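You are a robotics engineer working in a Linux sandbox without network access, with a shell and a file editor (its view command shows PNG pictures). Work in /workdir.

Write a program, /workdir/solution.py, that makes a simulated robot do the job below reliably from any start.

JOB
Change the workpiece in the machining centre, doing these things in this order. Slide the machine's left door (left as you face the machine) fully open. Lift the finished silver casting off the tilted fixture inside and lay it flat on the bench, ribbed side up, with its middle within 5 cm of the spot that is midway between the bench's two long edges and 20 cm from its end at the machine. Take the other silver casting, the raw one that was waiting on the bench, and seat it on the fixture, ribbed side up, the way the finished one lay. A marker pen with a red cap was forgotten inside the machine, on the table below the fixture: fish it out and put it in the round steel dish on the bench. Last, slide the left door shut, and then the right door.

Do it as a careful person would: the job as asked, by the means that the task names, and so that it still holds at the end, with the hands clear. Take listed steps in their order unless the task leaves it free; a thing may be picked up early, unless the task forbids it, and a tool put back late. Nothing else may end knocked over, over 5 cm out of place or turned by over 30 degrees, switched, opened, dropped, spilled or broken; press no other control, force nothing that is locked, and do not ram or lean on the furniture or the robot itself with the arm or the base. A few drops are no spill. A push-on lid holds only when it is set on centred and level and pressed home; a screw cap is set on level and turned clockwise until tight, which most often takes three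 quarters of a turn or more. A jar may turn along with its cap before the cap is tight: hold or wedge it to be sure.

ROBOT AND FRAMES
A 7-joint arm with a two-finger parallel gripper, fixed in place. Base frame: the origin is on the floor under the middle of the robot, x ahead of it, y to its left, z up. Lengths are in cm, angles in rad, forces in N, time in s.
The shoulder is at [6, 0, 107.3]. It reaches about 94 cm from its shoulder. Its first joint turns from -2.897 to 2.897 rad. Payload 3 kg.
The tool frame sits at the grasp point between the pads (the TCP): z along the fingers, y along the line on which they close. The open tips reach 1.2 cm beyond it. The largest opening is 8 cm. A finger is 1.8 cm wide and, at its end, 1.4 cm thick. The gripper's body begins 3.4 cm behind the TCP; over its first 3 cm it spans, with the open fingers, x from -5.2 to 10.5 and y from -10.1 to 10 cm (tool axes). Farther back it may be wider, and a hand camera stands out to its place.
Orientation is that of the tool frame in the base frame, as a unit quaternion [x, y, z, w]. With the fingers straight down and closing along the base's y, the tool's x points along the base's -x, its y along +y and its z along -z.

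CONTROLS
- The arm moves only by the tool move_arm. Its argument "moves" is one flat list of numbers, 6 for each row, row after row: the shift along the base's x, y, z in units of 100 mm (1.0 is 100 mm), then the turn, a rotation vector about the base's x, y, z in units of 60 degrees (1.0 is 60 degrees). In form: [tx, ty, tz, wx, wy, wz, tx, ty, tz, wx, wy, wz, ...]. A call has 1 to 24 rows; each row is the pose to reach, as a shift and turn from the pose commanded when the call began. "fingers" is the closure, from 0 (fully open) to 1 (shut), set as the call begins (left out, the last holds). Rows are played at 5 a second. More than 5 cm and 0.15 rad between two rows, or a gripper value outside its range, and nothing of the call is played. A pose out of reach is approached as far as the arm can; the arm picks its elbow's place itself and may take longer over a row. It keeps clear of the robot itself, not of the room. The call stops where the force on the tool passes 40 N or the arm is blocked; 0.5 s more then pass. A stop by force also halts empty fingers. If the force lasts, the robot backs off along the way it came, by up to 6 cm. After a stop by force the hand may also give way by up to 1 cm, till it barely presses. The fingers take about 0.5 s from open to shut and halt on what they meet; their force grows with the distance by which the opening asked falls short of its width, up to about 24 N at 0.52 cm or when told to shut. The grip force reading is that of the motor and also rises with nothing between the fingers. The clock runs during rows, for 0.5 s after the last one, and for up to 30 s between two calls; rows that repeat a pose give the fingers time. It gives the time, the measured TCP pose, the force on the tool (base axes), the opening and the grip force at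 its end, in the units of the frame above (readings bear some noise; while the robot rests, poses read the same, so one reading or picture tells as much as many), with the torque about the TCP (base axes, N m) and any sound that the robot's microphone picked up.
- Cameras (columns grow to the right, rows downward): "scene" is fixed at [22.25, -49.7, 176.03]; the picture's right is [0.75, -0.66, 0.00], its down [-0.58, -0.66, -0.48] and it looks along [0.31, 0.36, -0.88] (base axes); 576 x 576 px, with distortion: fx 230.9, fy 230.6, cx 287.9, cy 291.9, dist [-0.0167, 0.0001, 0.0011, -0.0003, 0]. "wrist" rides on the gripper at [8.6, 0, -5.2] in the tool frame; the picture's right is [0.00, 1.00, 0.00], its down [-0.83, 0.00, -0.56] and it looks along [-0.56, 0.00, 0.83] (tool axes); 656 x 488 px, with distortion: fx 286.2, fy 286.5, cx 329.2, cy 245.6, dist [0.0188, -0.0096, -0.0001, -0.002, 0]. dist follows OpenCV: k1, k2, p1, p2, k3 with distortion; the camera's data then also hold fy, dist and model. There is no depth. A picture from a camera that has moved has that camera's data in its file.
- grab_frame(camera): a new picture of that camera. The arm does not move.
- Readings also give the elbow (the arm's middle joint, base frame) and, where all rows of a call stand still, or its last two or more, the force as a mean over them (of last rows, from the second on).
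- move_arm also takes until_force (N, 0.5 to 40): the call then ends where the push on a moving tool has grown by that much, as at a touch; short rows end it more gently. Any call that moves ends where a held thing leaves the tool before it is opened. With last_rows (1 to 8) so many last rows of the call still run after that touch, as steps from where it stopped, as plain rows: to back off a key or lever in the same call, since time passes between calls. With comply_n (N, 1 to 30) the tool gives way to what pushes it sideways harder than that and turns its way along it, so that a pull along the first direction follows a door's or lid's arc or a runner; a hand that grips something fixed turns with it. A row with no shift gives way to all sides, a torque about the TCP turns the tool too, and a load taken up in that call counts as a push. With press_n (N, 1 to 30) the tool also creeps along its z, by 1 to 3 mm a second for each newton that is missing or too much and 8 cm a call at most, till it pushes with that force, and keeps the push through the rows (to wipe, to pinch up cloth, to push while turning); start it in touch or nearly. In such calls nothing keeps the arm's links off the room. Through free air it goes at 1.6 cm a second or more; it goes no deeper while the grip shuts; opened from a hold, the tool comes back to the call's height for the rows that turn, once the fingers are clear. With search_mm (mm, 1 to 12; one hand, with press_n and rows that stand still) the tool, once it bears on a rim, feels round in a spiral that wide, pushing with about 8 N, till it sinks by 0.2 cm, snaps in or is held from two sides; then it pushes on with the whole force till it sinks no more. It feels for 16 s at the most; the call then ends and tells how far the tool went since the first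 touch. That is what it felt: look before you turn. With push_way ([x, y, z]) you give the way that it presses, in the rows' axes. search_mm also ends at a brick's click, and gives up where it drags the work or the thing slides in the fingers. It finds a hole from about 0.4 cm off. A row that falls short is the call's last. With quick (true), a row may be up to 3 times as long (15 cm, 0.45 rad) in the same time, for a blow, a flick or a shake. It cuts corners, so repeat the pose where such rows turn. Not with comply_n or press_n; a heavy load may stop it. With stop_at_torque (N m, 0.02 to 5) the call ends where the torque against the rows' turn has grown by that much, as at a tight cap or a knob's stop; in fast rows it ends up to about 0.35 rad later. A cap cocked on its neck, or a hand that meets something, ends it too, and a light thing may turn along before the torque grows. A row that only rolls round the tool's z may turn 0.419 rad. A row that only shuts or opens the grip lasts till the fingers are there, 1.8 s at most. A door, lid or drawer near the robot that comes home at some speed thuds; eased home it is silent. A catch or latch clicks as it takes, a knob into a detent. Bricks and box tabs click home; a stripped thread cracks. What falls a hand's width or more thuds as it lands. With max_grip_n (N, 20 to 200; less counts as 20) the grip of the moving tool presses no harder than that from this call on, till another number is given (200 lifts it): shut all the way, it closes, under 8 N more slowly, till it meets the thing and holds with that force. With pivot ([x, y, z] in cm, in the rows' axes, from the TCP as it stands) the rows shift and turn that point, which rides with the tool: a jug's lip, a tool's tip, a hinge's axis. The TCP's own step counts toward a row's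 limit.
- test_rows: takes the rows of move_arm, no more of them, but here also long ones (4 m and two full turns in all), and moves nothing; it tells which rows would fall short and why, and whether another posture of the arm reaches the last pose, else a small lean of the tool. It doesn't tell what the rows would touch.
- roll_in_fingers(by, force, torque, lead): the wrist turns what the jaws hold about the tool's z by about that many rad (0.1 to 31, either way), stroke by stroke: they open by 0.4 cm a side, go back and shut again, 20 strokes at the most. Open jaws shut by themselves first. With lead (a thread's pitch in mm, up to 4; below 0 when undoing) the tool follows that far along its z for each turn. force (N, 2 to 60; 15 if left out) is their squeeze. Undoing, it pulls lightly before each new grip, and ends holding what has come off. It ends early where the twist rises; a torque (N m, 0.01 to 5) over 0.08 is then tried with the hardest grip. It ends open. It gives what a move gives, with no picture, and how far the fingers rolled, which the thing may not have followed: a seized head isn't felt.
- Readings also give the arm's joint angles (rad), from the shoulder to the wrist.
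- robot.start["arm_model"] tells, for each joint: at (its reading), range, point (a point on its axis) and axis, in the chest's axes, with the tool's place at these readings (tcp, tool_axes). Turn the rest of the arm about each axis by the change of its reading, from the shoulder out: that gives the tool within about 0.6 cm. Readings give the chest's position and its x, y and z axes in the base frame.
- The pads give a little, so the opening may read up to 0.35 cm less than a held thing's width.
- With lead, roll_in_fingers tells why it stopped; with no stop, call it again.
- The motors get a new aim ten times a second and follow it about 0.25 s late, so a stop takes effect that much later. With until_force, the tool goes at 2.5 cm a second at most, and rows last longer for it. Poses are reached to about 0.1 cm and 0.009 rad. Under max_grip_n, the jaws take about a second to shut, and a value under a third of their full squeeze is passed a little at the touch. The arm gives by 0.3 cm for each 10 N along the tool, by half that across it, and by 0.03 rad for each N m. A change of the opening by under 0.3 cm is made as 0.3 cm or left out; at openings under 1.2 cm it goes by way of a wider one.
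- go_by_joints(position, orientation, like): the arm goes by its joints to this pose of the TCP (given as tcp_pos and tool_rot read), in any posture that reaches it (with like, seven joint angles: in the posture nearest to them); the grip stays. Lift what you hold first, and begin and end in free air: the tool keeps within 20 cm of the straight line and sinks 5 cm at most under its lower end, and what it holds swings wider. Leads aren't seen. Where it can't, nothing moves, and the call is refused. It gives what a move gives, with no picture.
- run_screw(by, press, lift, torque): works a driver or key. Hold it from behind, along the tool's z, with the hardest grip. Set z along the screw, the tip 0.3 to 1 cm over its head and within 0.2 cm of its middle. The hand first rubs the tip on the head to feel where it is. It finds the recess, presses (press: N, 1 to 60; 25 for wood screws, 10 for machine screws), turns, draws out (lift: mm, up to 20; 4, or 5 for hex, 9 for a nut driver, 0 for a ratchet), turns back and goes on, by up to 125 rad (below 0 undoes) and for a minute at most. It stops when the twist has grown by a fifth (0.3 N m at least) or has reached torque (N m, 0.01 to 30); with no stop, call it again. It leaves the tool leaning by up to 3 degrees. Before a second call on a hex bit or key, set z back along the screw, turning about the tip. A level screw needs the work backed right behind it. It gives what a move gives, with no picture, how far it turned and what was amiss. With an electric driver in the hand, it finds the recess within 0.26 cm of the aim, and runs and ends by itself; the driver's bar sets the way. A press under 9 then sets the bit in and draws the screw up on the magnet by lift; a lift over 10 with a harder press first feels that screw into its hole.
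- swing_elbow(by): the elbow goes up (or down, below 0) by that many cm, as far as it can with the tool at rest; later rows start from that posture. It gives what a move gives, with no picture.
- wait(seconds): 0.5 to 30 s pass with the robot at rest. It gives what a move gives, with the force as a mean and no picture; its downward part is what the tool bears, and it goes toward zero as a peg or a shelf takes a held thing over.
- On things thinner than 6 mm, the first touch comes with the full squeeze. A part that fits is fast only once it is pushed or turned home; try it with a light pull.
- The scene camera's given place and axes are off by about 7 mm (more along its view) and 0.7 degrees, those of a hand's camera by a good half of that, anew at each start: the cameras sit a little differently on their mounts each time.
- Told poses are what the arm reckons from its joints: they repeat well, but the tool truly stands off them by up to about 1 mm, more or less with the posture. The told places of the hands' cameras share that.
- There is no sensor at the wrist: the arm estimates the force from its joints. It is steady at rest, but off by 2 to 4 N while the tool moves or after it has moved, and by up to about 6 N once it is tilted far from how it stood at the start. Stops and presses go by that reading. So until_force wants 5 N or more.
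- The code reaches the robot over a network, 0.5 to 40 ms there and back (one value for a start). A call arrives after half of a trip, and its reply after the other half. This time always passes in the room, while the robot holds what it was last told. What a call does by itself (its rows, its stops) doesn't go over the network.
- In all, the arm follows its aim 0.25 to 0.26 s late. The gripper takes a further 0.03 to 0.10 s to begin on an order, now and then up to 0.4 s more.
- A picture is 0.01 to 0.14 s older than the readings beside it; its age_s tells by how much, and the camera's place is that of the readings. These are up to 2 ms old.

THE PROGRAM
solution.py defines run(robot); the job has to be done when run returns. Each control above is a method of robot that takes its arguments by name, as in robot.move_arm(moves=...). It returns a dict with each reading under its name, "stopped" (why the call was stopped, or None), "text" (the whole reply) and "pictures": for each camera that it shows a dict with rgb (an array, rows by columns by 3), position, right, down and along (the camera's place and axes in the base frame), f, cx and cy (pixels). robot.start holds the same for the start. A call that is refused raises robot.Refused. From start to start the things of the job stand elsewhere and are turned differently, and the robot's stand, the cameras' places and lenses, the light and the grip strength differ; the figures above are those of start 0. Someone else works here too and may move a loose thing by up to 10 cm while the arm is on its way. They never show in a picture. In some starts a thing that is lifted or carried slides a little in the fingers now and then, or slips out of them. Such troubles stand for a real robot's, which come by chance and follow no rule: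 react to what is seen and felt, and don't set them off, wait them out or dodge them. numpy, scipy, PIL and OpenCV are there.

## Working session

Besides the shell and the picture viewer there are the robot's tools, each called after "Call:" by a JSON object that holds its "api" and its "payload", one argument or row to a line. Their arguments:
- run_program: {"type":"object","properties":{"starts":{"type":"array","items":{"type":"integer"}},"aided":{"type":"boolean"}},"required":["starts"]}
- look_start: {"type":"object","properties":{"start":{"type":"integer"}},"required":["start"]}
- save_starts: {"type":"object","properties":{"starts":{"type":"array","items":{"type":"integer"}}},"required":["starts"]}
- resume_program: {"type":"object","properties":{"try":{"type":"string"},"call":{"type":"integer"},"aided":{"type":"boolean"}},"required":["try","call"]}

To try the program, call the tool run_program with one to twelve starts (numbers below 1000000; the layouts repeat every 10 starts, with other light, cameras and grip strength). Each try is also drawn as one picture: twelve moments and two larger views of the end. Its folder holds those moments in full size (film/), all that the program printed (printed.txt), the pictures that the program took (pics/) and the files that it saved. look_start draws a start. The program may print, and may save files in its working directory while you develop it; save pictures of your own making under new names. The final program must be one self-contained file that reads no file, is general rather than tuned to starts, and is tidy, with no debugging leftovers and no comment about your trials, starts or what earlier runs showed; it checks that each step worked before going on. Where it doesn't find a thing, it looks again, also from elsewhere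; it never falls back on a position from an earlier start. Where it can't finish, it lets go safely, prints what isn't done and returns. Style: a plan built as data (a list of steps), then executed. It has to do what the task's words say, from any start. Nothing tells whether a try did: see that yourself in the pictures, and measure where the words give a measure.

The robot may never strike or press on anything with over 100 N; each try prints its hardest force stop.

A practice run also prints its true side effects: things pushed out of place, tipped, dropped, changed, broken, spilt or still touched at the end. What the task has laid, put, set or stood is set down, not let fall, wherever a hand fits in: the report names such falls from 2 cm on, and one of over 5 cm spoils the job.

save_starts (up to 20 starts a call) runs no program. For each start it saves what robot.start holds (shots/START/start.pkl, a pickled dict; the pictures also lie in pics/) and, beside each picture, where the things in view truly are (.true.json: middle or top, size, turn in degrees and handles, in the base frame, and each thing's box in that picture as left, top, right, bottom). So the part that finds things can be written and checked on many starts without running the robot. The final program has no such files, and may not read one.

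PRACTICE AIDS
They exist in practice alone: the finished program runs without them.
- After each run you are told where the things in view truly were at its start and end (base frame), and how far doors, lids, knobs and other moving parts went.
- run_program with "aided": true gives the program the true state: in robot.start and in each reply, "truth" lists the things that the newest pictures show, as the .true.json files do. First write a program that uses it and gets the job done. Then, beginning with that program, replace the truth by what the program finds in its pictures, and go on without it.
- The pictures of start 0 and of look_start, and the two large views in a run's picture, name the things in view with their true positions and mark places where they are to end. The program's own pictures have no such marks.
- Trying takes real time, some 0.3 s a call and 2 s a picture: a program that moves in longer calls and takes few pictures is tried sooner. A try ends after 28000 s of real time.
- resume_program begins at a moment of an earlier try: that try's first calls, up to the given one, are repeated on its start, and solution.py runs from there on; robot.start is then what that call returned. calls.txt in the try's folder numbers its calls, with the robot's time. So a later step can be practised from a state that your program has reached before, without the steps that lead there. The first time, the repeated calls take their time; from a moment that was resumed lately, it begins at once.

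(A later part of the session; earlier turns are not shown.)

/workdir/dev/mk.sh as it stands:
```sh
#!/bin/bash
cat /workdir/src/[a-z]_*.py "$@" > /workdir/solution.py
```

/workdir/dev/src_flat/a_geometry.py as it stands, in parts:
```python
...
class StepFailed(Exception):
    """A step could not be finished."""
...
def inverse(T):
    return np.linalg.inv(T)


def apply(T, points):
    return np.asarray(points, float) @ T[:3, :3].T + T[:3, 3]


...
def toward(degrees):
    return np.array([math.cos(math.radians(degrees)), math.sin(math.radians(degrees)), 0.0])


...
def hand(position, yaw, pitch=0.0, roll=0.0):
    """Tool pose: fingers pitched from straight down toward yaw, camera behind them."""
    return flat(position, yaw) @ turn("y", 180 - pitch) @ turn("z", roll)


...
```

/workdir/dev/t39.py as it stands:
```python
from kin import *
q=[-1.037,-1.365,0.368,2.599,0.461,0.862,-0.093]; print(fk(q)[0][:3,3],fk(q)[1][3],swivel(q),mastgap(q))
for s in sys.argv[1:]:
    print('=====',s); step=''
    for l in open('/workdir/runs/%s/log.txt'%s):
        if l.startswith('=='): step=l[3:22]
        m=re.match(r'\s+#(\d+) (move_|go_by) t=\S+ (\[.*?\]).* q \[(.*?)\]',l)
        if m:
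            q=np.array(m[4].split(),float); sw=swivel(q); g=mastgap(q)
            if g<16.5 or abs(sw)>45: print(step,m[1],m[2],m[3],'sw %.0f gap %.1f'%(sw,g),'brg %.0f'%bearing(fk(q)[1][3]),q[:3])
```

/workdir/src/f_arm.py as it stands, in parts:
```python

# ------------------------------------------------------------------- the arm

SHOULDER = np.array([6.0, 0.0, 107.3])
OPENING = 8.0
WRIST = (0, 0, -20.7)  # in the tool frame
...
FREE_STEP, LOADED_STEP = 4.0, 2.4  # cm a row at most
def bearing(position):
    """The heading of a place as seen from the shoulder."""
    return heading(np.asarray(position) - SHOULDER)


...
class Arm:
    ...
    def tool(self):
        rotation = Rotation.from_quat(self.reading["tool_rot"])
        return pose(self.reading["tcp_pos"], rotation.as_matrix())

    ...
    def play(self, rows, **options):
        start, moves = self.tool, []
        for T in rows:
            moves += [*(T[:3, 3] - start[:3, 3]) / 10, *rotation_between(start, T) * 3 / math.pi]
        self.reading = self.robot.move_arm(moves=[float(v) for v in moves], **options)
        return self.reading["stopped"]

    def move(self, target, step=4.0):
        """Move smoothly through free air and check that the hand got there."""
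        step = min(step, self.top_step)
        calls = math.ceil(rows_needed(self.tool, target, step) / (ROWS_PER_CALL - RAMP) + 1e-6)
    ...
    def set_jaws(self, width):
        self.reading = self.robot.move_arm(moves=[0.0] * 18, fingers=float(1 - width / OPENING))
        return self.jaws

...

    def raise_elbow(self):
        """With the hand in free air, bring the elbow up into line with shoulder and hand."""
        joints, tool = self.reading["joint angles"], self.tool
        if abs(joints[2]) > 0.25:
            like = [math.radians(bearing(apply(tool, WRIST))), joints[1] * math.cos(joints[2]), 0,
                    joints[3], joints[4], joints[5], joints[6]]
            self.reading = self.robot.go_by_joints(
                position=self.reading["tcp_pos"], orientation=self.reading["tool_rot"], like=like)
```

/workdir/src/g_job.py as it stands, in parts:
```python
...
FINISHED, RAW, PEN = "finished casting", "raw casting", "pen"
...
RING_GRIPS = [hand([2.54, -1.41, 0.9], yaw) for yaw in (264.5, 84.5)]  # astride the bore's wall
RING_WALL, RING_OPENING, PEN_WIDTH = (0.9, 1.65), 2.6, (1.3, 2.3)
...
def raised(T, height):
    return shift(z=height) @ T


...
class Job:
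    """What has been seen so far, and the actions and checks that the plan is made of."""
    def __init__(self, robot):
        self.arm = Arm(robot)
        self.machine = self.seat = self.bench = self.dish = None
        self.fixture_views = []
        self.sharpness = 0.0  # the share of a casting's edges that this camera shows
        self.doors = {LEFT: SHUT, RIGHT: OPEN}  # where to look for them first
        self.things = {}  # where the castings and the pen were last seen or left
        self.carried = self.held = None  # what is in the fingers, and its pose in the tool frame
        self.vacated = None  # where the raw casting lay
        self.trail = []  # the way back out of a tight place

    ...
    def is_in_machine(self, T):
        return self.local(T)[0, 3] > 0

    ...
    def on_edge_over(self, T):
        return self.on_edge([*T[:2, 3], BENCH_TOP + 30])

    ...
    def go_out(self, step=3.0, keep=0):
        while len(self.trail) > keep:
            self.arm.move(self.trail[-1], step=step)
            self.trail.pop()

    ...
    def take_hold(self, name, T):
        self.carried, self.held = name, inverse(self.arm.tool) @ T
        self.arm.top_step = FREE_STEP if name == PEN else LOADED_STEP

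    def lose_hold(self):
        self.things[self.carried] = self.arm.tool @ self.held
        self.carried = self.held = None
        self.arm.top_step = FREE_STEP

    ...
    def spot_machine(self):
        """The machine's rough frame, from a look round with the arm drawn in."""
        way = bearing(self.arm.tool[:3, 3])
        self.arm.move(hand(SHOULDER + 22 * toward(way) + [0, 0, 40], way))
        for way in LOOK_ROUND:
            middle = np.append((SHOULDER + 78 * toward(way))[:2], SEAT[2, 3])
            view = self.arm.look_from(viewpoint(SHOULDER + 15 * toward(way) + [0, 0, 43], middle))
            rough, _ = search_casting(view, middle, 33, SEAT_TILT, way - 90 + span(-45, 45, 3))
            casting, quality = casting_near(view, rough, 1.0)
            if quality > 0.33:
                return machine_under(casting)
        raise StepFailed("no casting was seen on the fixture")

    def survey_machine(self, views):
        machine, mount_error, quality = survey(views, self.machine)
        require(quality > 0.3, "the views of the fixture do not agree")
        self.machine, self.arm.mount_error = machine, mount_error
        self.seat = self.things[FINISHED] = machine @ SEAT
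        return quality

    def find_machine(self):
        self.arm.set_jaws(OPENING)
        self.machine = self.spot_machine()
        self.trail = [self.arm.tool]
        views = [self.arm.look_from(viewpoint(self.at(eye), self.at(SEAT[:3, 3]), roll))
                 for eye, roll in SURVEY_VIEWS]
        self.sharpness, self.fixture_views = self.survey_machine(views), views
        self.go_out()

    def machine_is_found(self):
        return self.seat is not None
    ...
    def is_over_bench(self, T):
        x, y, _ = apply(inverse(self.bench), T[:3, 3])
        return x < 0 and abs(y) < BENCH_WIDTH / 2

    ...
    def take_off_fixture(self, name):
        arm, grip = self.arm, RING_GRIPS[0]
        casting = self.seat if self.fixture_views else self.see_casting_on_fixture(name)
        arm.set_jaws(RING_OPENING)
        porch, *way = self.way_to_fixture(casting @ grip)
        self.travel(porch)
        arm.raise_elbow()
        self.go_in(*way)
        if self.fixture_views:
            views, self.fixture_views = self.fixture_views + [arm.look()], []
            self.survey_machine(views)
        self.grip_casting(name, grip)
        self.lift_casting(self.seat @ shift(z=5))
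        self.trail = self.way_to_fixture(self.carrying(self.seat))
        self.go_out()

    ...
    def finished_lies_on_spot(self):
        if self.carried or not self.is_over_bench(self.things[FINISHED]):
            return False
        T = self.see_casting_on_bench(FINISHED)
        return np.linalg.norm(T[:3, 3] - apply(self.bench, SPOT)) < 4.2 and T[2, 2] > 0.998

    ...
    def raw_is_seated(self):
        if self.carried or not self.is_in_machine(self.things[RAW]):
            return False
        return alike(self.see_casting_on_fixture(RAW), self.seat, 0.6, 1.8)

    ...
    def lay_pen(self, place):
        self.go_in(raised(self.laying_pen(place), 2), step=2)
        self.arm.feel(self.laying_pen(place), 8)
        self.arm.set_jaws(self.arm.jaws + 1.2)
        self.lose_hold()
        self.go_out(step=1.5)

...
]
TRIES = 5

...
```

```bash
cd /workdir; python3 - <<'E'
import re
p='src/f_arm.py'; s=open(p).read()
s=s[:s.index("    def raise_elbow(self):")]+'''    def raise_elbow(self):
        """With the hand in free air, bring the elbow up by steps, but not toward the mast."""
        for _ in range(5):
            joints, change = np.array(self.reading["joint angles"]), np.zeros(7)
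            change[0] = max(math.radians(bearing(apply(self.tool, WRIST))), 0) - joints[0]
            change[2] = -joints[2]
            if np.abs(change).max() < 0.4:
                return
            like = joints + change * min(1, 0.8 / np.abs(change).max())
            self.reading = self.robot.go_by_joints(
                position=self.reading["tcp_pos"], orientation=self.reading["tool_rot"],
                like=like.tolist())

    def stand_up(self):
        """Draw the arm in and face ahead, so tall that the elbow passes inside the mast."""
        for way in (bearing(self.tool[:3, 3]), 10):
            self.move(hand(SHOULDER + 22 * toward(way) + [0, 0, 40], way))
        self.raise_elbow()
'''
s=s.replace('''        self.reading = self.robot.move_arm(moves=[float(v) for v in moves], **options)
        return self.reading["stopped"]
''','''        self.reading = self.robot.move_arm(moves=[float(v) for v in moves], **options)
        stopped = self.reading["stopped"]
        if stopped and "robot's body" in stopped:
            self.reading = self.robot.swing_elbow(by=-4)  # down is away from the mast
        return stopped
''')
s=s.replace('''# ------------------------------------------------------------------- the arm
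''','''# ------------------------------------------------------------------- the arm
# A mast stands behind its left shoulder, where the elbow would go with the hand near the doors.
''')
open(p,'w').write(s)

p='src/g_job.py'; s=open(p).read()
s=s.replace('''        way = bearing(self.arm.tool[:3, 3])
        self.arm.move(hand(SHOULDER + 22 * toward(way) + [0, 0, 40], way))
''','''        self.arm.stand_up()
''')
s=s.replace('''        self.sharpness, self.fixture_views = self.survey_machine(views), views
        self.go_out()
''','''        self.sharpness, self.fixture_views = self.survey_machine(views), views
        self.go_out()
        self.arm.stand_up()
''')
s=s.replace('''        self.vacated = None  # where the raw casting lay
''','''        self.placed = set()  # the things that were last set down, and not let slip
        self.vacated = None  # where the raw casting lay
''')
s=s.replace('''        self.arm.top_step = FREE_STEP if name == PEN else LOADED_STEP

''','''        self.placed.discard(name)
        self.arm.top_step = FREE_STEP if name == PEN else LOADED_STEP

    def release(self, opening):
        self.arm.set_jaws(opening)
        self.placed.add(self.carried)
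        self.lose_hold()

''')
s=s.replace('''        arm.set_jaws(RING_OPENING)
        self.lose_hold()
        self.trail = [raised(down, 14)]''','''        self.release(RING_OPENING)
        self.trail = [raised(down, 14)]''')
s=s.replace('''                arm.set_jaws(RING_OPENING)
                self.lose_hold()
''','''                self.release(RING_OPENING)
''')
s=s.replace('''        self.arm.set_jaws(self.arm.jaws + 1.2)
        self.lose_hold()
''','''        self.release(self.arm.jaws + 1.2)
''')
s=s.replace("if self.carried or not self.is_over_bench(self.things[FINISHED]):","if FINISHED not in self.placed:")
s=s.replace("if self.carried or not self.is_in_machine(self.things[RAW]):","if RAW not in self.placed:")
open(p,'w').write(s)
E
grep -n "placed\|release" src/g_job.py; cd dev; ./mk.sh hooks.py
```

```text
123:        self.placed = set()  # the things that were last set down, and not let slip
183:        self.placed.discard(name)
186:    def release(self, opening):
188:        self.placed.add(self.carried)
478:        self.release(RING_OPENING)
503:                self.release(RING_OPENING)
515:        if FINISHED not in self.placed:
525:        if RAW not in self.placed:
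617:        self.release(self.arm.jaws + 1.2)
```

Call:
{"api": "run_program", "payload": {
  "starts": [107,109,101,100]
}}

```text
start 107: the program ran to its end; ended at 507 s after 239 calls; force stops 0; side effects: none; picture: runs/055_start107/film.png
truly, at the start (base frame, cm): left machine door middle [62.4, 6.1, 145.3], slid to 0.0 (shut 0.0, open 44.8); timing cover casting middle [78.7, -37.8, 125.5], turned -135.0 degrees; robot bench top [36.4, 105.0, 72.0], turned -135.0 degrees; raw timing cover middle [19.1, 70.1, 73.5], turned -135.0 degrees; fixture seat top [79.3, -38.6, 124.3], turned -135.0 degrees; marker pen middle [62.6, -30.5, 92.9], turned -87.0 degrees; chip dish middle [47.4, 34.7, 74.1], turned -135.0 degrees; right machine door middle [-8.3, -64.7, 145.3], slid to 44.8 (shut 0.0, open 44.8)
truly, at the end (base frame, cm): left machine door middle [62.4, 6.1, 145.3], slid to -0.0 (shut 0.0, open 44.8); timing cover casting middle [60.3, 60.5, 73.5], turned -121.0 degrees; robot bench top [36.4, 105.0, 72.0], turned -135.0 degrees; raw timing cover middle [78.7, -37.8, 125.5], turned -135.0 degrees; fixture seat top [79.3, -38.6, 124.3], turned -135.0 degrees; chip dish middle [47.4, 34.7, 74.1], turned -135.0 degrees; right machine door middle [23.4, -33.0, 145.3], slid to -0.0 (shut 0.0, open 44.8)
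truly, parts that move: left machine door slides from 0 (shut) to 448 (open) mm: 0 at the start, 0 to 448 on the way, -0 at the end; right machine door slides from 0 (shut) to 448 (open) mm: 448 at the start, -0 to 448 on the way, -0 at the end; front fixture clamp turns from 0 (shut) to 72 (open) degrees: 72 at the start, 72 to 72 on the way, 72 at the end; front piston rod slides from 0 (shut) to 13 (open) mm: 13.3 at the start, 13.3 to 13.3 on the way, 13.3 at the end; right fixture clamp turns from 0 (shut) to 72 (open) degrees: 72 at the start, 72 to 72 on the way, 72 at the end; tilting fixture turns from 0 (shut) to 35 (open) degrees: 35 at the start, 35 to 35 on the way, 35 at the end; left fixture clamp turns from 0 (shut) to 72 (open) degrees: 72 at the start, 72 to 72 on the way, 72 at the end; right piston rod slides from 0 (shut) to 13 (open) mm: 13.3 at the start, 13.3 to 13.3 on the way, 13.3 at the end
Trouble with 'seat the raw casting on the fixture': stopped in row 12: the held thing left the tool; the commanded pose is now the measured one
Trouble with 'seat the raw casting on the fixture': stopped in row 17: the held thing left the tool; the commanded pose is now the measured one
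The job is done.

start 109: the program ran to its end; ended at 459 s after 221 calls; force stops 0; side effects: none; picture: runs/055_start109/film.png
truly, at the start (base frame, cm): left machine door middle [62.4, 6.0, 145.3], slid to 0.0 (shut 0.0, open 44.8); timing cover casting middle [78.7, -37.9, 125.5], turned -135.0 degrees; raw timing cover middle [19.1, 70.1, 73.5], turned -135.0 degrees; fixture seat top [79.3, -38.6, 124.3], turned -135.0 degrees; marker pen middle [50.9, -37.9, 92.9], turned -127.0 degrees; chip dish middle [47.4, 34.6, 74.1], turned -135.0 degrees; right machine door middle [-8.3, -64.7, 145.3], slid to 44.8 (shut 0.0, open 44.8); front fixture clamp middle [61.1, -30.6, 117.7], turned to 72.0 degrees (shut 0.0, open 72.0)
truly, at the end (base frame, cm): left machine door middle [62.4, 6.0, 145.3], slid to -0.0 (shut 0.0, open 44.8); timing cover casting middle [60.4, 60.4, 73.5], turned -122.0 degrees; robot bench top [36.4, 105.0, 72.0], turned -135.0 degrees; raw timing cover middle [78.7, -37.9, 125.5], turned -135.0 degrees; fixture seat top [79.3, -38.6, 124.3], turned -135.0 degrees; marker pen middle [47.6, 34.8, 76.4], turned -44.0 degrees; chip dish middle [47.4, 34.6, 74.1], turned -135.0 degrees; right machine door middle [23.4, -33.0, 145.3], slid to -0.0 (shut 0.0, open 44.8)
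truly, parts that move: left machine door slides from 0 (shut) to 448 (open) mm: 0 at the start, 0 to 448 on the way, -0 at the end; right machine door slides from 0 (shut) to 448 (open) mm: 448 at the start, -0 to 448 on the way, -0 at the end; front fixture clamp turns from 0 (shut) to 72 (open) degrees: 72 at the start, 72 to 72 on the way, 72 at the end; front piston rod slides from 0 (shut) to 13 (open) mm: 13.3 at the start, 13.3 to 13.3 on the way, 13.3 at the end; right fixture clamp turns from 0 (shut) to 72 (open) degrees: 72 at the start, 72 to 72 on the way, 72 at the end; tilting fixture turns from 0 (shut) to 35 (open) degrees: 35 at the start, 35 to 35 on the way, 35 at the end; left fixture clamp turns from 0 (shut) to 72 (open) degrees: 72 at the start, 72 to 72 on the way, 72 at the end; right piston rod slides from 0 (shut) to 13 (open) mm: 13.3 at the start, 13.3 to 13.3 on the way, 13.3 at the end
The job is done.

start 101: the program ran to its end; ended at 509 s after 242 calls; force stops 0; side effects: none; picture: runs/055_start101/film.png
truly, at the start (base frame, cm): left machine door middle [62.4, 6.1, 145.3], slid to 0.0 (shut 0.0, open 44.8); timing cover casting middle [78.7, -37.8, 125.5], turned -135.0 degrees; raw timing cover middle [26.0, 75.9, 73.5], turned -49.0 degrees; fixture seat top [79.3, -38.6, 124.3], turned -135.0 degrees; marker pen middle [55.6, -36.8, 92.9], turned -2.0 degrees; chip dish middle [47.4, 34.7, 74.1], turned -135.0 degrees; right machine door middle [-8.3, -64.7, 145.3], slid to 44.8 (shut 0.0, open 44.8); front fixture clamp middle [61.2, -30.6, 117.7], turned to 72.0 degrees (shut 0.0, open 72.0)
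truly, at the end (base frame, cm): left machine door middle [62.4, 6.1, 145.3], slid to -0.0 (shut 0.0, open 44.8); timing cover casting middle [61.0, 61.1, 73.5], turned -106.0 degrees; raw timing cover middle [78.7, -37.8, 125.5], turned -135.0 degrees; fixture seat top [79.3, -38.6, 124.3], turned -135.0 degrees; marker pen middle [47.4, 34.7, 76.3], turned -43.0 degrees; chip dish middle [47.4, 34.7, 74.1], turned -135.0 degrees; right machine door middle [23.4, -33.0, 145.3], slid to -0.0 (shut 0.0, open 44.8)
truly, parts that move: left machine door slides from 0 (shut) to 448 (open) mm: 0 at the start, 0 to 448 on the way, -0 at the end; right machine door slides from 0 (shut) to 448 (open) mm: 448 at the start, -0 to 448 on the way, -0 at the end; front fixture clamp turns from 0 (shut) to 72 (open) degrees: 72 at the start, 72 to 72 on the way, 72 at the end; front piston rod slides from 0 (shut) to 13 (open) mm: 13.3 at the start, 13.3 to 13.3 on the way, 13.3 at the end; right fixture clamp turns from 0 (shut) to 72 (open) degrees: 72 at the start, 72 to 72 on the way, 72 at the end; tilting fixture turns from 0 (shut) to 35 (open) degrees: 35 at the start, 35 to 35 on the way, 35 at the end; left fixture clamp turns from 0 (shut) to 72 (open) degrees: 72 at the start, 72 to 72 on the way, 72 at the end; right piston rod slides from 0 (shut) to 13 (open) mm: 13.3 at the start, 13.3 to 13.3 on the way, 13.3 at the end
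Trouble with 'put the pen in the dish': the fingers missed the pen
The job is done.

start 100: the program ran to its end; ended at 487 s after 241 calls; force stops 0; side effects: none; picture: runs/055_start100/film.png
truly, at the start (base frame, cm): left machine door middle [62.4, 6.1, 145.3], slid to 0.0 (shut 0.0, open 44.8); timing cover casting middle [78.7, -37.8, 125.5], turned -135.0 degrees; robot bench top [36.4, 105.0, 72.0], turned -135.0 degrees; raw timing cover middle [19.1, 70.1, 73.5], turned -135.0 degrees; fixture seat top [79.3, -38.6, 124.3], turned -135.0 degrees; marker pen middle [57.6, -32.3, 92.9], turned 45.0 degrees; chip dish middle [47.4, 34.7, 74.1], turned -135.0 degrees; right machine door middle [-8.3, -64.7, 145.3], slid to 44.8 (shut 0.0, open 44.8); front fixture clamp middle [61.2, -30.6, 117.7], turned to 72.0 degrees (shut 0.0, open 72.0); front piston rod middle [62.3, -32.7, 111.7], slid to 1.33 (shut 0.0, open 1.3)
truly, at the end (base frame, cm): left machine door middle [62.4, 6.1, 145.3], slid to -0.0 (shut 0.0, open 44.8); timing cover casting middle [60.4, 60.7, 73.5], turned -112.0 degrees; robot bench top [36.4, 105.0, 72.0], turned -135.0 degrees; raw timing cover middle [78.8, -37.8, 125.5], turned -135.0 degrees; fixture seat top [79.3, -38.6, 124.3], turned -135.0 degrees; chip dish middle [47.4, 34.7, 74.1], turned -135.0 degrees; right machine door middle [23.4, -33.0, 145.3], slid to -0.0 (shut 0.0, open 44.8)
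truly, parts that move: left machine door slides from 0 (shut) to 448 (open) mm: 0 at the start, 0 to 448 on the way, -0 at the end; right machine door slides from 0 (shut) to 448 (open) mm: 448 at the start, -0 to 448 on the way, -0 at the end; front fixture clamp turns from 0 (shut) to 72 (open) degrees: 72 at the start, 72 to 72 on the way, 72 at the end; front piston rod slides from 0 (shut) to 13 (open) mm: 13.3 at the start, 13.3 to 13.3 on the way, 13.3 at the end; right fixture clamp turns from 0 (shut) to 72 (open) degrees: 72 at the start, 72 to 72 on the way, 72 at the end; tilting fixture turns from 0 (shut) to 35 (open) degrees: 35 at the start, 35 to 35 on the way, 35 at the end; left fixture clamp turns from 0 (shut) to 72 (open) degrees: 72 at the start, 72 to 72 on the way, 72 at the end; right piston rod slides from 0 (shut) to 13 (open) mm: 13.3 at the start, 13.3 to 13.3 on the way, 13.3 at the end
The job is done.
```

```bash
cd /workdir/dev; python3 t39.py 055_start109 | cut -c1-120; cat pl.sh; awk '/== seat the raw/{f=1} /== put the pen/{f=0} f' ../runs/055_start107/log.txt | grep -v "picture\|wait" | sed -E 's/q \[[^]]*\] el \[[^]]*\]//' | cut -c1-150 | head -75
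```

```text
[ 34.23 -12.82 136.49] [ -6.38  26.79 121.3 ] -70.26932995566023 13.419601116012815
===== 055_start109
find the machine |  2 move_ [20.12, -16.9, 147.29] sw 0 gap 16.2 brg 128 [-0.9 -0.6  0. ]
find the machine |  3 move_ [27.64, 3.83, 147.32] sw -53 gap 12.3 brg 136 [-0.6 -0.7  0.3]
find the machine |  5 move_ [23.52, -17.47, 152.62] sw 57 gap 12.9 brg 171 [-0.2 -1.  -0.1]
find the machine |  8 move_ [27.38, -21.3, 152.43] sw 74 gap 21.2 brg -168 [ 0.1 -1.  -0.3]
find the machine |  11 move_ [33.26, -34.94, 150.94] sw 72 gap 29.9 brg -139 [ 0.4 -0.8 -0.8]
find the machine |  14 move_ [37.14, -26.17, 150.79] sw 51 gap 25.3 brg -152 [ 0.3 -0.8 -0.4]
find the machine |  17 move_ [23.49, -17.54, 152.61] sw 57 gap 12.9 brg 171 [-0.2 -1.  -0.1]
open the left door  20 move_ [33.91, 3.93, 143.97] sw -46 gap 12.2 brg 167 [-0.1 -0.9  0.3]
put the pen in the  124 move_ [29.81, -0.34, 130.05] sw -14 gap 13.8 brg 172 [-0.1 -0.9  0.1]
put the pen in the  164 move_ [29.82, -0.4, 130.06] sw -14 gap 13.8 brg 172 [-0.1 -0.9  0.1]
shut the right door 202 move_ [20.62, -17.88, 145.0] sw 86 gap 31.1 brg -136 [ 0.6 -0.9 -0.4]
shut the right door 203 go_by [20.65, -17.9, 145.02] sw 65 gap 21.1 brg -166 [ 0.1 -0.8 -0.3]
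shut the right door 204 move_ [0.81, -32.55, 143.97] sw 112 gap 15.9 brg 175 [-0.2 -1.3 -0.4]
shut the right door 207 move_ [0.81, -32.56, 143.96] sw 112 gap 15.9 brg 175 [-0.2 -1.3 -0.4]
shut the right door 208 move_ [1.72, -39.45, 144.61] sw 105 gap 19.7 brg -178 [-0.1 -1.4 -0.5]
shut the right door 209 move_ [1.82, -41.19, 138.66] sw 106 gap 20.8 brg -177 [-0.1 -1.5 -0.6]
shut the right door 210 move_ [2.29, -44.51, 136.45] sw 106 gap 20.8 brg -177 [-0.1 -1.5 -0.6]
shut the right door 211 move_ [2.3, -44.49, 136.46] sw 106 gap 20.8 brg -177 [-0.1 -1.5 -0.6]
shut the right door 212 move_ [12.08, -34.11, 136.55] sw 100 gap 19.5 brg -180 [-0.1 -1.5 -0.4]
shut the right door 213 move_ [22.97, -23.86, 136.62] sw 85 gap 23.5 brg -170 [ 0.1 -1.4 -0.3]
shut the right door 219 move_ [25.71, -4.33, 144.0] sw -51 gap 20.8 brg -170 [ 0.2 -1.1  0.1]
#!/bin/bash
grep -vE 'picture| wait ' /workdir/runs/$1/log.txt | sed -E 's/ q \[[^]]*\] el \[[^]]*\]//; s/ move_//; s/ +/ /g; s/truth: marker//' | cut -c1-130 | sed -n "${2:-1},${3:-60}p"
== seat the raw casting on the fixture | call 78
  #79 move_ t=177.9 [41.73, 41.45, 111.97] F [0.4, 0.6, -1.5] w 2.61 0.0   
  #80 go_by t=179.9 [41.75, 41.48, 112.02] F [0.4, -0.6, -1.1] w 2.61 0.0   
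  #81 go_by t=181.3 [41.74, 41.48, 112.01] F [0.3, -0.6, -1.2] w 2.61 0.1   
  #82 go_by t=182.8 [41.74, 41.48, 112.01] F [0.3, -0.6, -1.2] w 2.61 0.0   
  #83 go_by t=184.2 [41.74, 41.48, 112.01] F [0.3, -0.6, -1.2] w 2.61 0.1   
  #84 go_by t=185.7 [41.74, 41.48, 112.01] F [0.2, -0.6, -1.3] w 2.61 0.1   
  #85 move_ t=188.8 [16.62, 57.67, 105.09] F [1.2, 0.6, 0.0] w 2.61 0.1   
    > search_casting T[19.07 70.25 73.5 ] yaw -135.0 tilt 0.0 | 0.56
    > casting_near T[18.97 70.17 73.41] yaw -134.9 tilt 0.2 | 0.63
  #88 move_ t=192.1 [16.63, 57.66, 105.09] F [1.1, 0.6, 0.1] w 2.61 0.1   
  #89 move_ t=195.0 [16.22, 69.38, 83.26] F [-1.0, -0.2, -0.8] w 2.61 0.0   
    > casting_near T[18.91 70.11 73.53] yaw -134.9 tilt 0.1 | 0.62
  #92 move_ t=199.5 [16.14, 69.3, 77.27] F [-0.9, 0.4, -1.6] w 2.61 0.1   
    > casting_near T[18.91 70.07 73.53] yaw -135.0 tilt 0.1 | 0.66
  #95 move_ t=203.1 [16.1, 69.27, 76.79] F [1.0, 0.1, -0.4] w 2.61 0.0   
  #96 move_ t=207.7 [16.13, 69.33, 74.47] F [-1.5, -0.8, -0.2] w 2.61 0.6  row 20: the force on the tool changed b 
  #97 move_ t=209.1 [16.14, 69.34, 74.48] F [-0.5, 0.1, -1.2] w 1.29 25.1   
  #98 move_ t=211.7 [16.14, 69.3, 76.99] F [0.0, 0.5, -0.7] w 0.0 19.3  row 12: the held thing left the tool; t 
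!! Trouble with 'seat the raw casting on the fixture': stopped in row 12: the held thing left the tool; the commanded pose is now the measured one
  #100 move_ t=215.1 [16.29, 69.39, 83.31] F [-1.1, 1.6, -0.4] w 0.0 19.4   
  #101 move_ t=218.0 [16.58, 57.47, 105.05] F [-0.8, 0.8, -1.3] w 0.0 18.6   
    > search_casting T[18.88 70.22 73.5 ] yaw -133.0 tilt 0.0 | 0.59
    > casting_near T[18.88 70.19 73.41] yaw -132.9 tilt 0.2 | 0.63
  #104 move_ t=221.5 [16.56, 57.49, 105.04] F [-0.9, 0.8, -1.2] w 2.61 0.0   
  #105 move_ t=224.5 [16.12, 69.32, 83.27] F [-0.1, -0.2, -2.1] w 2.61 0.1   
    > casting_near T[18.87 70.09 73.53] yaw -132.9 tilt 0.1 | 0.63
  #108 move_ t=228.9 [16.08, 69.22, 77.25] F [0.2, 0.3, -0.8] w 2.61 0.1   
    > casting_near T[18.83 70.07 73.53] yaw -132.9 tilt 0.1 | 0.66
  #111 move_ t=232.4 [16.06, 69.15, 76.91] F [0.7, -0.4, -0.6] w 2.61 0.1   
  #112 move_ t=237.0 [16.13, 69.13, 74.45] F [1.3, -0.5, 0.6] w 2.61 0.0  row 20: the force on the tool changed b 
  #113 move_ t=239.2 [16.16, 69.13, 74.47] F [3.5, -0.5, 1.7] w 1.33 25.1   
  #114 move_ t=242.9 [16.05, 69.18, 78.2] F [-0.3, 0.8, -0.4] w 0.0 20.3  row 17: the held thing left the tool; t 
!! Trouble with 'seat the raw casting on the fixture': stopped in row 17: the held thing left the tool; the commanded pose is now the measured one
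  #116 move_ t=246.1 [16.12, 69.38, 83.26] F [1.1, 0.0, -2.0] w 0.0 20.0   
  #117 move_ t=249.1 [16.51, 57.58, 105.1] F [1.1, 1.8, -1.7] w 0.0 19.7   
    > search_casting T[18.58 69.92 73.5 ] yaw -132.0 tilt 0.0 | 0.57
    > casting_near T[18.56 70.09 73.4 ] yaw -131.8 tilt 0.1 | 0.64
  #120 move_ t=252.6 [16.49, 57.59, 105.11] F [1.0, 1.8, -1.6] w 2.61 0.0   
  #121 move_ t=255.5 [15.78, 69.11, 83.26] F [-0.5, 0.2, -0.6] w 2.61 0.1   
    > casting_near T[18.53 70.02 73.54] yaw -131.7 tilt 0.1 | 0.62
  #124 move_ t=260.0 [15.81, 69.12, 77.26] F [1.5, -0.3, -1.2] w 2.61 0.1   
    > casting_near T[18.51 70.02 73.54] yaw -131.8 tilt 0.1 | 0.64
  #127 move_ t=263.6 [15.73, 69.04, 76.85] F [1.5, 1.1, -0.7] w 2.61 0.2   
  #128 move_ t=268.1 [15.78, 69.08, 74.46] F [1.5, 0.7, -0.3] w 2.61 0.1  row 20: the force on the tool changed b 
  #129 move_ t=269.5 [15.79, 69.08, 74.47] F [2.2, -0.3, -0.2] w 1.33 24.8   
  #130 move_ t=274.0 [15.81, 69.02, 78.33] F [0.4, 0.5, -14.6] w 1.29 25.3   
    > casting_in_fingers T[18.43 69.95 77.39] yaw -130.0 tilt 0.1 | 0.65
    held: tcp in casting [ 2.39 -1.41  0.94] [-0.11 -0.2  -1.68]
  #133 move_ t=277.9 [15.71, 69.02, 85.33] F [0.4, -0.9, -13.4] w 1.29 24.7   
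  #134 move_ t=282.7 [15.82, 69.02, 93.62] F [-0.6, -0.7, -12.5] w 1.29 25.1   
  #135 move_ t=287.4 [15.8, 69.07, 102.01] F [0.2, -1.0, -9.3] w 1.09 25.2   
  #136 move_ t=291.8 [30.54, 42.2, 118.52] F [1.7, -2.9, -9.5] w 1.09 24.5   
  #137 move_ t=296.1 [45.26, 15.3, 135.01] F [2.6, -2.1, -9.3] w 1.05 24.7   
    > casting_in_fingers T[ 47.23  15.13 132.37] yaw 62.4 tilt 83.2 | 0.68
    held: tcp in casting [ 2.28 -2.09  1.08] [ 0.28 -0.15 -9.58]
  #140 move_ t=302.7 [62.17, -15.8, 143.99] F [3.1, 0.8, -10.4] w 1.05 24.5   
  #141 move_ t=306.1 [66.83, -24.82, 138.59] F [2.0, 1.0, -11.5] w 1.05 25.0   
  #142 move_ t=309.4 [71.46, -33.79, 133.12] F [1.6, -2.0, -10.4] w 1.05 25.0   
    > casting_in_fingers T[ 74.7  -33.91 133.37] yaw -135.4 tilt 34.8 | 0.68
    held: tcp in casting [ 2.24 -2.09  1.1 ] [-0.2  -0.14 -9.55]
  #145 move_ t=314.4 [73.37, -35.71, 129.46] F [-0.3, -0.8, -13.3] w 1.05 24.5   
    > casting_in_fingers T[ 76.63 -35.76 129.79] yaw -134.8 tilt 34.9 | 0.68
    held: tcp in casting [ 2.26 -2.11  1.08] [-0.19 -0.3  -9.49]
  #148 move_ t=317.9 [73.64, -35.88, 128.87] F [0.5, -0.3, -12.2] w 1.05 25.1   
  #149 move_ t=322.1 [75.44, -37.78, 125.26] F [-9.3, 8.1, -2.1] w 1.05 24.7   
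    > casting_in_fingers T[ 78.7  -37.83 125.57] yaw -134.9 tilt 34.9 | 0.69
    held: tcp in casting [ 2.27 -2.1   1.08] [-0.09 -0.82 -9.55]
  #152 move_ t=327.5 [75.43, -37.78, 125.15] F [1.9, 1.2, 0.6] w 2.57 0.1   
  #153 move_ t=329.7 [74.47, -36.86, 127.02] F [1.1, -0.1, -0.3] w 2.57 0.0   
  #154 move_ t=331.6 [71.79, -34.13, 132.48] F [1.3, -1.1, -0.4] w 2.57 0.0   
  #155 move_ t=335.4 [50.5, -5.95, 132.55] F [-0.6, -1.7, 0.9] w 2.57 0.0   
  #156 move_ t=338.5 [45.24, 15.41, 135.02] F [-0.7, 0.2, -0.5] w 2.57 0.0   
  #157 move_ t=342.9 [39.08, -9.58, 142.95] F [0.1, -0.3, 0.7] w 2.57 0.0   
  #158 move_ t=347.3 [32.83, -34.56, 150.96] F [-1.5, -1.1, 1.4] w 2.57 0.1   
```

```bash
cd /workdir; grep -h -B1 "go_by" runs/055_start107/log.txt runs/055_start109/log.txt| grep -v "^--" | sed -E 's/F \[[^]]*\] w [0-9.]+ [0-9.-]+//' | cut -c1-130
```

```text
  #3 move_ t=6.3 [27.72, 3.79, 147.3]  q [-0.3 -0.6  0.2  1.5  0.1  2.3 -0.3] el []  
  #4 go_by t=7.6 [27.71, 3.73, 147.29]  q [ 0.  -0.6  0.   1.5  0.   2.2 -0.1] el []  
    > find_door 0.10 | 0.59
  #23 go_by t=41.0 [33.8, 3.91, 144.0]  q [ 0.4 -0.8  0.1  2.  -0.6  1.7  1.1] el [-37. -33. 134.]  
  #44 move_ t=90.8 [45.14, 15.3, 135.04]  q [ 0.9 -0.4 -0.4  1.7 -0.2  1.8 -2.6] el [-25. -21. 140.]  
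  #45 go_by t=92.4 [45.17, 15.28, 135.03]  q [ 0.4 -0.3 -0.   1.7 -0.   1.8 -2.8] el [-30. -19. 140.]  
  #79 move_ t=177.9 [41.73, 41.45, 111.97]  q [-0.  -0.1  0.9  2.   0.   1.2 -0. ] el [-31.  -9. 139.]  
  #80 go_by t=179.9 [41.75, 41.48, 112.02]  q [ 0.4 -0.   0.4  2.   0.   1.2 -0. ] el [-30.  -9. 139.]  
  #81 go_by t=181.3 [41.74, 41.48, 112.01]  q [ 0.4 -0.   0.4  2.   0.   1.2 -0. ] el [-30.  -9. 139.]  
  #82 go_by t=182.8 [41.74, 41.48, 112.01]  q [ 0.4 -0.   0.4  2.   0.   1.2 -0. ] el [-30.  -9. 139.]  
  #83 go_by t=184.2 [41.74, 41.48, 112.01]  q [ 0.4 -0.   0.4  2.   0.   1.2 -0. ] el [-30.  -9. 139.]  
  #84 go_by t=185.7 [41.74, 41.48, 112.01]  q [ 0.4 -0.   0.4  2.   0.   1.2 -0. ] el [-30.  -9. 139.]  
  #199 move_ t=419.4 [41.69, 41.48, 112.02]  q [ 2.  -0.1 -1.1  2.  -0.1  1.2  0.6] el [-27.  -9. 139.]  
  #200 go_by t=421.5 [41.72, 41.45, 112.06]  q [ 1.2 -0.  -0.4  2.  -0.   1.2  0.6] el [-29.  -9. 139.]  
    > find_door 44.95 | 0.72
  #204 go_by t=427.4 [62.09, 28.77, 143.95]  q [ 0.6  0.  -0.   1.3 -0.4  1.3  0.7] el [-27.  -7. 139.]  
  #220 move_ t=465.5 [20.5, -17.94, 145.02]  q [ 0.4 -0.9 -0.4  1.6 -0.4  2.3  0.5] el [-32. -36. 134.]  
  #221 go_by t=467.2 [20.51, -17.94, 145.06]  q [-0.1 -0.7 -0.3  1.6 -0.2  2.2  0.1] el [-40. -27. 136.]  
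  #3 move_ t=6.9 [27.64, 3.83, 147.32]  q [-0.6 -0.7  0.3  1.5  0.2  2.3 -0.4] el []  
  #4 go_by t=8.4 [27.64, 3.76, 147.32]  q [-0.1 -0.6  0.1  1.5  0.1  2.2 -0.1] el []  
    > find_door 0.10 | 0.52
  #23 go_by t=40.9 [33.91, 3.87, 143.99]  q [ 0.4 -0.8  0.1  2.  -0.6  1.7  1.1] el [-37. -33. 135.]  
  #44 move_ t=89.5 [45.29, 15.19, 134.98]  q [ 0.9 -0.4 -0.4  1.7 -0.2  1.8 -2.6] el [-25. -21. 139.]  
  #45 go_by t=91.1 [45.28, 15.23, 134.98]  q [ 0.4 -0.3 -0.1  1.7 -0.   1.8 -2.7] el [-30. -19. 140.]  
  #79 move_ t=175.2 [42.06, 41.39, 111.96]  q [ 0.  -0.   0.8  2.   0.   1.2 -0. ] el [-30.  -9. 139.]  
  #80 go_by t=177.3 [42.08, 41.34, 111.98]  q [ 0.7 -0.   0.1  2.   0.   1.2 -0. ] el [-30.  -9. 139.]  
  #181 move_ t=373.7 [41.91, 41.47, 111.95]  q [ 1.9 -0.1 -1.   2.  -0.   1.2  0.6] el [-28.  -9. 139.]  
  #182 go_by t=375.9 [41.91, 41.45, 111.95]  q [ 1.4 -0.  -0.6  2.  -0.   1.2  0.6] el [-29.  -9. 139.]  
  #183 go_by t=377.6 [41.9, 41.46, 111.92]  q [ 1.  -0.  -0.1  2.   0.   1.2  0.6] el [-29.  -9. 139.]  
  #202 move_ t=418.6 [20.62, -17.88, 145.0]  q [ 0.6 -0.9 -0.4  1.6 -0.5  2.4  0.6] el [-30. -37. 133.]  
  #203 go_by t=420.0 [20.65, -17.9, 145.02]  q [ 0.1 -0.8 -0.3  1.6 -0.3  2.3  0.3] el [-37. -32. 135.]  
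```

```bash
cd /workdir/dev; python3 t39.py 055_start107 055_start101 055_start100 | grep "==\|right door\|left door" | cut -c1-120; awk '/== put the pen/{f=1} /== shut the left/{f=0} f' ../runs/055_start101/log.txt | grep -v "picture\|wait" | sed -E 's/q \[[^]]*\] el \[[^]]*\]//' | cut -c1-130 | head -48
```

```text
===== 055_start107
open the left door  20 move_ [33.78, 3.92, 144.02] sw -46 gap 12.2 brg 167 [-0.1 -0.9  0.3]
shut the right door 220 move_ [20.5, -17.94, 145.02] sw 86 gap 27.5 brg -148 [ 0.4 -0.9 -0.4]
shut the right door 222 move_ [0.81, -32.71, 143.91] sw 112 gap 15.9 brg 175 [-0.2 -1.3 -0.4]
shut the right door 225 move_ [0.82, -32.71, 143.91] sw 112 gap 15.9 brg 175 [-0.2 -1.3 -0.4]
shut the right door 226 move_ [1.75, -39.55, 144.71] sw 105 gap 17.1 brg 176 [-0.2 -1.4 -0.5]
shut the right door 227 move_ [1.86, -41.2, 138.59] sw 106 gap 18.1 brg 177 [-0.2 -1.5 -0.6]
shut the right door 228 move_ [2.34, -44.57, 136.48] sw 94 gap 18.4 brg 179 [-0.2 -1.4 -0.7]
shut the right door 229 move_ [2.36, -44.61, 136.49] sw 94 gap 18.4 brg 179 [-0.2 -1.4 -0.7]
shut the right door 230 move_ [12.16, -34.24, 136.56] sw 100 gap 19.5 brg -180 [-0.1 -1.5 -0.4]
shut the right door 231 move_ [22.99, -23.95, 136.58] sw 85 gap 20.9 brg -175 [-0.  -1.4 -0.3]
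shut the right door 237 move_ [25.62, -4.14, 143.98] sw -51 gap 20.8 brg -170 [ 0.2 -1.1  0.1]
===== 055_start101
open the left door  19 move_ [33.77, 3.84, 143.91] sw -46 gap 12.2 brg 167 [-0.1 -0.9  0.3]
shut the right door 223 move_ [20.51, -17.98, 144.95] sw 103 gap 34.0 brg -132 [ 0.7 -1.  -0.4]
shut the right door 224 go_by [20.49, -17.94, 145.02] sw 67 gap 23.6 brg -158 [ 0.2 -0.8 -0.4]
shut the right door 225 move_ [0.78, -32.71, 143.85] sw 112 gap 18.5 brg -179 [-0.1 -1.3 -0.4]
shut the right door 228 move_ [0.8, -32.71, 143.85] sw 112 gap 18.5 brg -179 [-0.1 -1.3 -0.4]
shut the right door 229 move_ [1.75, -39.5, 144.71] sw 105 gap 19.7 brg -178 [-0.1 -1.4 -0.5]
shut the right door 230 move_ [1.91, -41.25, 138.64] sw 106 gap 20.8 brg -177 [-0.1 -1.5 -0.6]
shut the right door 231 move_ [2.35, -44.56, 136.49] sw 103 gap 21.4 brg -176 [-0.1 -1.5 -0.7]
shut the right door 232 move_ [2.36, -44.56, 136.49] sw 103 gap 21.4 brg -176 [-0.1 -1.5 -0.7]
shut the right door 233 move_ [12.14, -34.23, 136.59] sw 100 gap 19.5 brg -180 [-0.1 -1.5 -0.4]
shut the right door 234 move_ [22.98, -23.92, 136.57] sw 85 gap 20.9 brg -175 [ 0.  -1.4 -0.3]
shut the right door 240 move_ [25.65, -4.19, 143.98] sw -51 gap 20.8 brg -170 [ 0.2 -1.1  0.1]
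===== 055_start100
open the left door  20 move_ [33.94, 3.89, 144.02] sw -46 gap 12.2 brg 167 [-0.1 -0.9  0.3]
shut the right door 222 move_ [20.55, -18.19, 145.0] sw 86 gap 29.3 brg -142 [ 0.5 -0.9 -0.4]
shut the right door 224 move_ [0.8, -33.0, 143.98] sw 112 gap 15.9 brg 175 [-0.2 -1.3 -0.4]
shut the right door 227 move_ [0.86, -33.01, 143.96] sw 112 gap 15.9 brg 175 [-0.2 -1.3 -0.4]
shut the right door 228 move_ [1.76, -39.82, 144.67] sw 94 gap 16.6 brg 176 [-0.2 -1.3 -0.5]
shut the right door 229 move_ [1.91, -41.55, 138.62] sw 96 gap 17.8 brg 177 [-0.2 -1.4 -0.6]
shut the right door 230 move_ [2.39, -44.92, 136.52] sw 94 gap 18.4 brg 179 [-0.2 -1.4 -0.7]
shut the right door 231 move_ [2.39, -44.92, 136.53] sw 94 gap 18.4 brg 179 [-0.2 -1.4 -0.7]
shut the right door 232 move_ [12.16, -34.44, 136.56] sw 97 gap 20.1 brg -178 [-0.1 -1.5 -0.5]
shut the right door 233 move_ [22.92, -24.12, 136.58] sw 85 gap 20.9 brg -175 [-0.  -1.4 -0.3]
shut the right door 239 move_ [25.77, -4.23, 143.94] sw -51 gap 20.8 brg -170 [ 0.2 -1.1  0.1]
== put the pen in the dish | call 121
  #122 move_ t=279.7 [29.72, -0.28, 129.95] F [-1.3, -0.6, 0.5] w 2.62 0.1   
  #123 move_ t=282.9 [52.68, -23.32, 118.68] F [-1.3, 1.8, 1.7] w 2.62 0.0   
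    > find_pen T[ 55.62 -36.59  92.9 ] yaw -2.0 tilt 0.0 | 1.49
  #126 move_ t=285.7 [52.66, -23.31, 118.7] F [-1.3, 1.8, 1.9] w 7.96 0.1   
  #127 move_ t=289.1 [51.28, -34.38, 105.67] F [-0.9, 2.4, 2.4] w 7.96 0.0   
    > find_pen T[ 55.79 -36.59  92.9 ] yaw -3.0 tilt 0.0 | 1.57
    lower [30.51 -8.71 93.65] yaw 25 pitch 25 run -3 room 1.8
  #130 move_ t=293.3 [51.48, -34.33, 96.18] F [0.0, 2.3, 1.3] w 7.96 0.1   
  #131 move_ t=295.2 [53.59, -36.56, 96.27] F [-2.7, 1.6, 0.5] w 7.96 0.1   
  #132 move_ t=297.1 [53.57, -36.56, 93.69] F [-1.3, 0.8, 2.0] w 7.96 0.1   
  #133 move_ t=298.5 [53.57, -36.56, 93.7] F [-1.3, 0.8, 2.0] w 4.06 0.1   
  #134 move_ t=299.6 [53.56, -36.56, 93.7] F [-1.3, 0.7, 1.9] w 3.66 0.0   
  #135 move_ t=300.7 [53.57, -36.56, 93.7] F [-1.3, 0.8, 2.0] w 3.26 0.0   
  #136 move_ t=301.8 [53.57, -36.56, 93.7] F [-1.2, 0.9, 1.9] w 2.86 0.1   
  #137 move_ t=303.0 [53.57, -36.56, 93.7] F [-1.2, 0.9, 1.9] w 2.46 0.1   
  #138 move_ t=304.5 [53.57, -36.56, 93.69] F [-1.3, 0.8, 1.9] w 0.0 27.4   
!! Trouble with 'put the pen in the dish': the fingers missed the pen
  #140 move_ t=307.2 [53.66, -36.49, 96.28] F [-0.1, 1.9, 0.6] w 0.0 27.3   
  #141 move_ t=309.2 [51.5, -34.32, 96.17] F [-1.6, 0.7, -0.2] w 0.0 26.9   
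  #142 move_ t=311.9 [51.21, -34.43, 105.68] F [-0.8, 1.9, -0.8] w 0.0 27.3   
  #143 move_ t=315.6 [52.65, -23.29, 118.72] F [-0.7, 1.1, 1.7] w 0.0 27.3   
  #144 move_ t=319.3 [41.19, -11.76, 124.31] F [0.3, 1.2, 0.9] w 0.0 26.9   
  #145 move_ t=323.1 [29.67, -0.31, 129.99] F [-0.1, -0.5, 0.4] w 0.0 27.3   
  #146 move_ t=324.6 [29.74, -0.26, 129.98] F [-0.3, -0.1, 0.7] w 0.0 27.5   
  #147 move_ t=327.7 [52.73, -23.27, 118.69] F [-1.5, 3.5, 0.6] w 0.0 27.2   
    > find_pen T[ 61.72 -38.    92.9 ] yaw -2.0 tilt 0.0 | 1.48
  #150 move_ t=330.5 [52.69, -23.27, 118.69] F [-1.8, 2.6, 0.7] w 8.0 0.0   
  #151 move_ t=333.7 [51.4, -31.53, 105.67] F [-1.6, 2.6, 2.2] w 8.0 0.0   
    > find_pen T[ 61.6  -37.98  92.9 ] yaw -2.0 tilt 0.0 | 1.46
    lower [34.28 -6.81 93.65] yaw 10 pitch 35 run -9 room 0.4
  #154 move_ t=337.9 [51.23, -31.4, 96.24] F [-1.5, 0.9, 1.3] w 8.0 0.1   
  #155 move_ t=340.8 [57.6, -37.87, 96.22] F [-2.6, 2.1, 0.5] w 8.0 0.1   
  #156 move_ t=342.7 [57.63, -37.86, 93.65] F [-1.5, 1.0, 2.5] w 8.0 0.1   
  #157 move_ t=344.0 [57.62, -37.87, 93.65] F [-1.2, 1.6, 1.3] w 4.5 0.0   
  #158 move_ t=345.4 [57.62, -37.87, 93.65] F [-1.1, 1.7, 1.2] w 4.1 0.0   
  #159 move_ t=346.7 [57.62, -37.87, 93.65] F [-1.2, 1.7, 1.2] w 3.7 0.1   
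  #160 move_ t=347.8 [57.62, -37.87, 93.65] F [-1.3, 1.8, 1.3] w 3.3 0.0   
  #161 move_ t=348.9 [57.62, -37.87, 93.64] F [-1.7, 1.8, 1.3] w 2.9 0.0   
  #162 move_ t=350.2 [57.62, -37.87, 93.64] F [-1.6, 1.8, 1.4] w 2.5 0.1   
  #163 move_ t=351.6 [57.62, -37.87, 93.64] F [-1.7, 1.9, 1.3] w 5.0 0.0   
  #164 move_ t=353.5 [57.56, -37.81, 96.25] F [-1.6, 0.2, -0.7] w 5.0 0.1   
  #165 move_ t=356.4 [51.22, -31.45, 96.23] F [-0.7, 1.5, 1.5] w 5.0 0.0   
  #166 move_ t=359.4 [51.37, -31.57, 105.73] F [-0.9, 2.5, -1.8] w 5.0 0.0   
    > find_pen T[ 61.61 -39.06  92.9 ] yaw -16.0 tilt 0.0 | 1.49
  #169 move_ t=361.9 [51.37, -31.56, 105.71] F [-1.0, 2.5, -1.7] w 8.0 0.0   
  #170 move_ t=364.2 [48.16, -29.12, 105.58] F [-1.1, 1.0, 0.8] w 8.0 0.1   
    > find_pen T[ 61.76 -39.07  92.9 ] yaw -16.0 tilt 0.0 | 1.47
```

```bash
cd /workdir/dev; cat res.py; sed -i 's/^TRIES = 5/TRIES = 8/' ../src/g_job.py; python3 res.py 055_start100 3 4; cut -c1-200 r.py | tail -8
```

```text
# res.py run first [last]: writes dev/r.py to resume at PLAN[first]
import sys,pickle,base64
run,k=sys.argv[1],int(sys.argv[2]); last=int(sys.argv[3]) if len(sys.argv)>3 else 99
b=open('/workdir/runs/%s/state%d.pkl'%(run,k),'rb').read()
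import re
call=[int(l.split()[-1]) for l in open('/workdir/runs/%s/log.txt'%run) if l.startswith('==')]
st=pickle.loads(b)
open('/workdir/dev/r.py','w').write('import base64\nSTATE=_pk.loads(base64.b64decode(%r)); CALL0=%d\nPLAN=PLAN[%d:%d]\n'%(base64.b64encode(b),st['_call'],k,last+1))
print('resume at call',st['_call'])
resume at call 41
import base64
STATE=_pk.loads(base64.b64decode(b'gASVzAQAAAAAAAB9lCiMB21hY2hpbmWUjBZudW1weS5fY29yZS5tdWx0aWFycmF5lIwMX3JlY29uc3RydWN0lJOUjAVudW1weZSMB25kYXJyYXmUk5RLAIWUQwFilIeUUpQoSwFLBEsEhpRoBYwFZHR5cGWUk5SMAmY4l
PLAN=PLAN[3:5]
```

```bash
cd /workdir/dev; cat > e21.py <<'E'

CALL0=64
_unload=Job.unload
_first=[1]
def unload(self):
    if _first:
        _first.pop()
        self.take_hold(FINISHED,self.arm.tool@inverse(RING_GRIPS[0]))
        self.trail=[self.on_edge_over(self.arm.tool)]
        raise StepFailed('slipped')
    _unload(self)
PLAN=[PLAN[0]._replace(act=unload)]
ALL=list(PLAN)
E
./mk.sh hooks.py r.py e21.py
```

```text
(no output)
```

Call:
{"api": "resume_program", "payload": {
  "try": "047_start100",
  "call": 64
}}

```text
start 100: the program ran to its end; ended at 368 s after 98 calls; force stops 1, the hardest at 40 N; side effects: cover was dropped, not set down; timing cover casting was let fall 16 cm into its place; picture: runs/056_start100/film.png
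truly, at the start (base frame, cm): left machine door middle [62.4, 6.1, 145.3], slid to 0.0 (shut 0.0, open 44.8); timing cover casting middle [78.7, -37.8, 125.5], turned -135.0 degrees; robot bench top [36.4, 105.0, 72.0], turned -135.0 degrees; raw timing cover middle [19.1, 70.1, 73.5], turned -135.0 degrees; fixture seat top [79.3, -38.6, 124.3], turned -135.0 degrees; marker pen middle [57.6, -32.3, 92.9], turned 45.0 degrees; chip dish middle [47.4, 34.7, 74.1], turned -135.0 degrees; right machine door middle [-8.3, -64.7, 145.3], slid to 44.8 (shut 0.0, open 44.8); front fixture clamp middle [61.2, -30.6, 117.7], turned to 72.0 degrees (shut 0.0, open 72.0); front piston rod middle [62.3, -32.7, 111.7], slid to 1.33 (shut 0.0, open 1.3)
truly, at the end (base frame, cm): left machine door middle [94.1, 37.7, 145.3], slid to 44.8 (shut 0.0, open 44.8); timing cover casting middle [60.2, 60.7, 73.5], turned -112.0 degrees; robot bench top [36.4, 105.0, 72.0], turned -135.0 degrees; raw timing cover middle [19.1, 70.1, 73.5], turned -135.0 degrees; fixture seat top [79.3, -38.6, 124.3], turned -135.0 degrees; marker pen middle [57.6, -32.3, 92.9], turned 45.0 degrees; chip dish middle [47.4, 34.7, 74.1], turned -135.0 degrees; right machine door middle [-8.3, -64.7, 145.3], slid to 44.8 (shut 0.0, open 44.8)
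truly, parts that move: left machine door slides from 0 (shut) to 448 (open) mm: 0 at the start, 0 to 448 on the way, 448 at the end; right machine door slides from 0 (shut) to 448 (open) mm: 448 at the start, 448 to 448 on the way, 448 at the end; front fixture clamp turns from 0 (shut) to 72 (open) degrees: 72 at the start, 72 to 72 on the way, 72 at the end; front piston rod slides from 0 (shut) to 13 (open) mm: 13.3 at the start, 13.3 to 13.3 on the way, 13.3 at the end
Trouble with 'lay the finished casting on the bench': slipped
Trouble with 'lay the finished casting on the bench': stopped in row 17: the held thing left the tool; the commanded pose is now the measured one
Trouble with 'lay the finished casting on the bench': the finished casting is no longer in the fingers
Trouble with 'lay the finished casting on the bench': stopped in row 10: the held thing left the tool; the commanded pose is now the measured one
The job is done.
```

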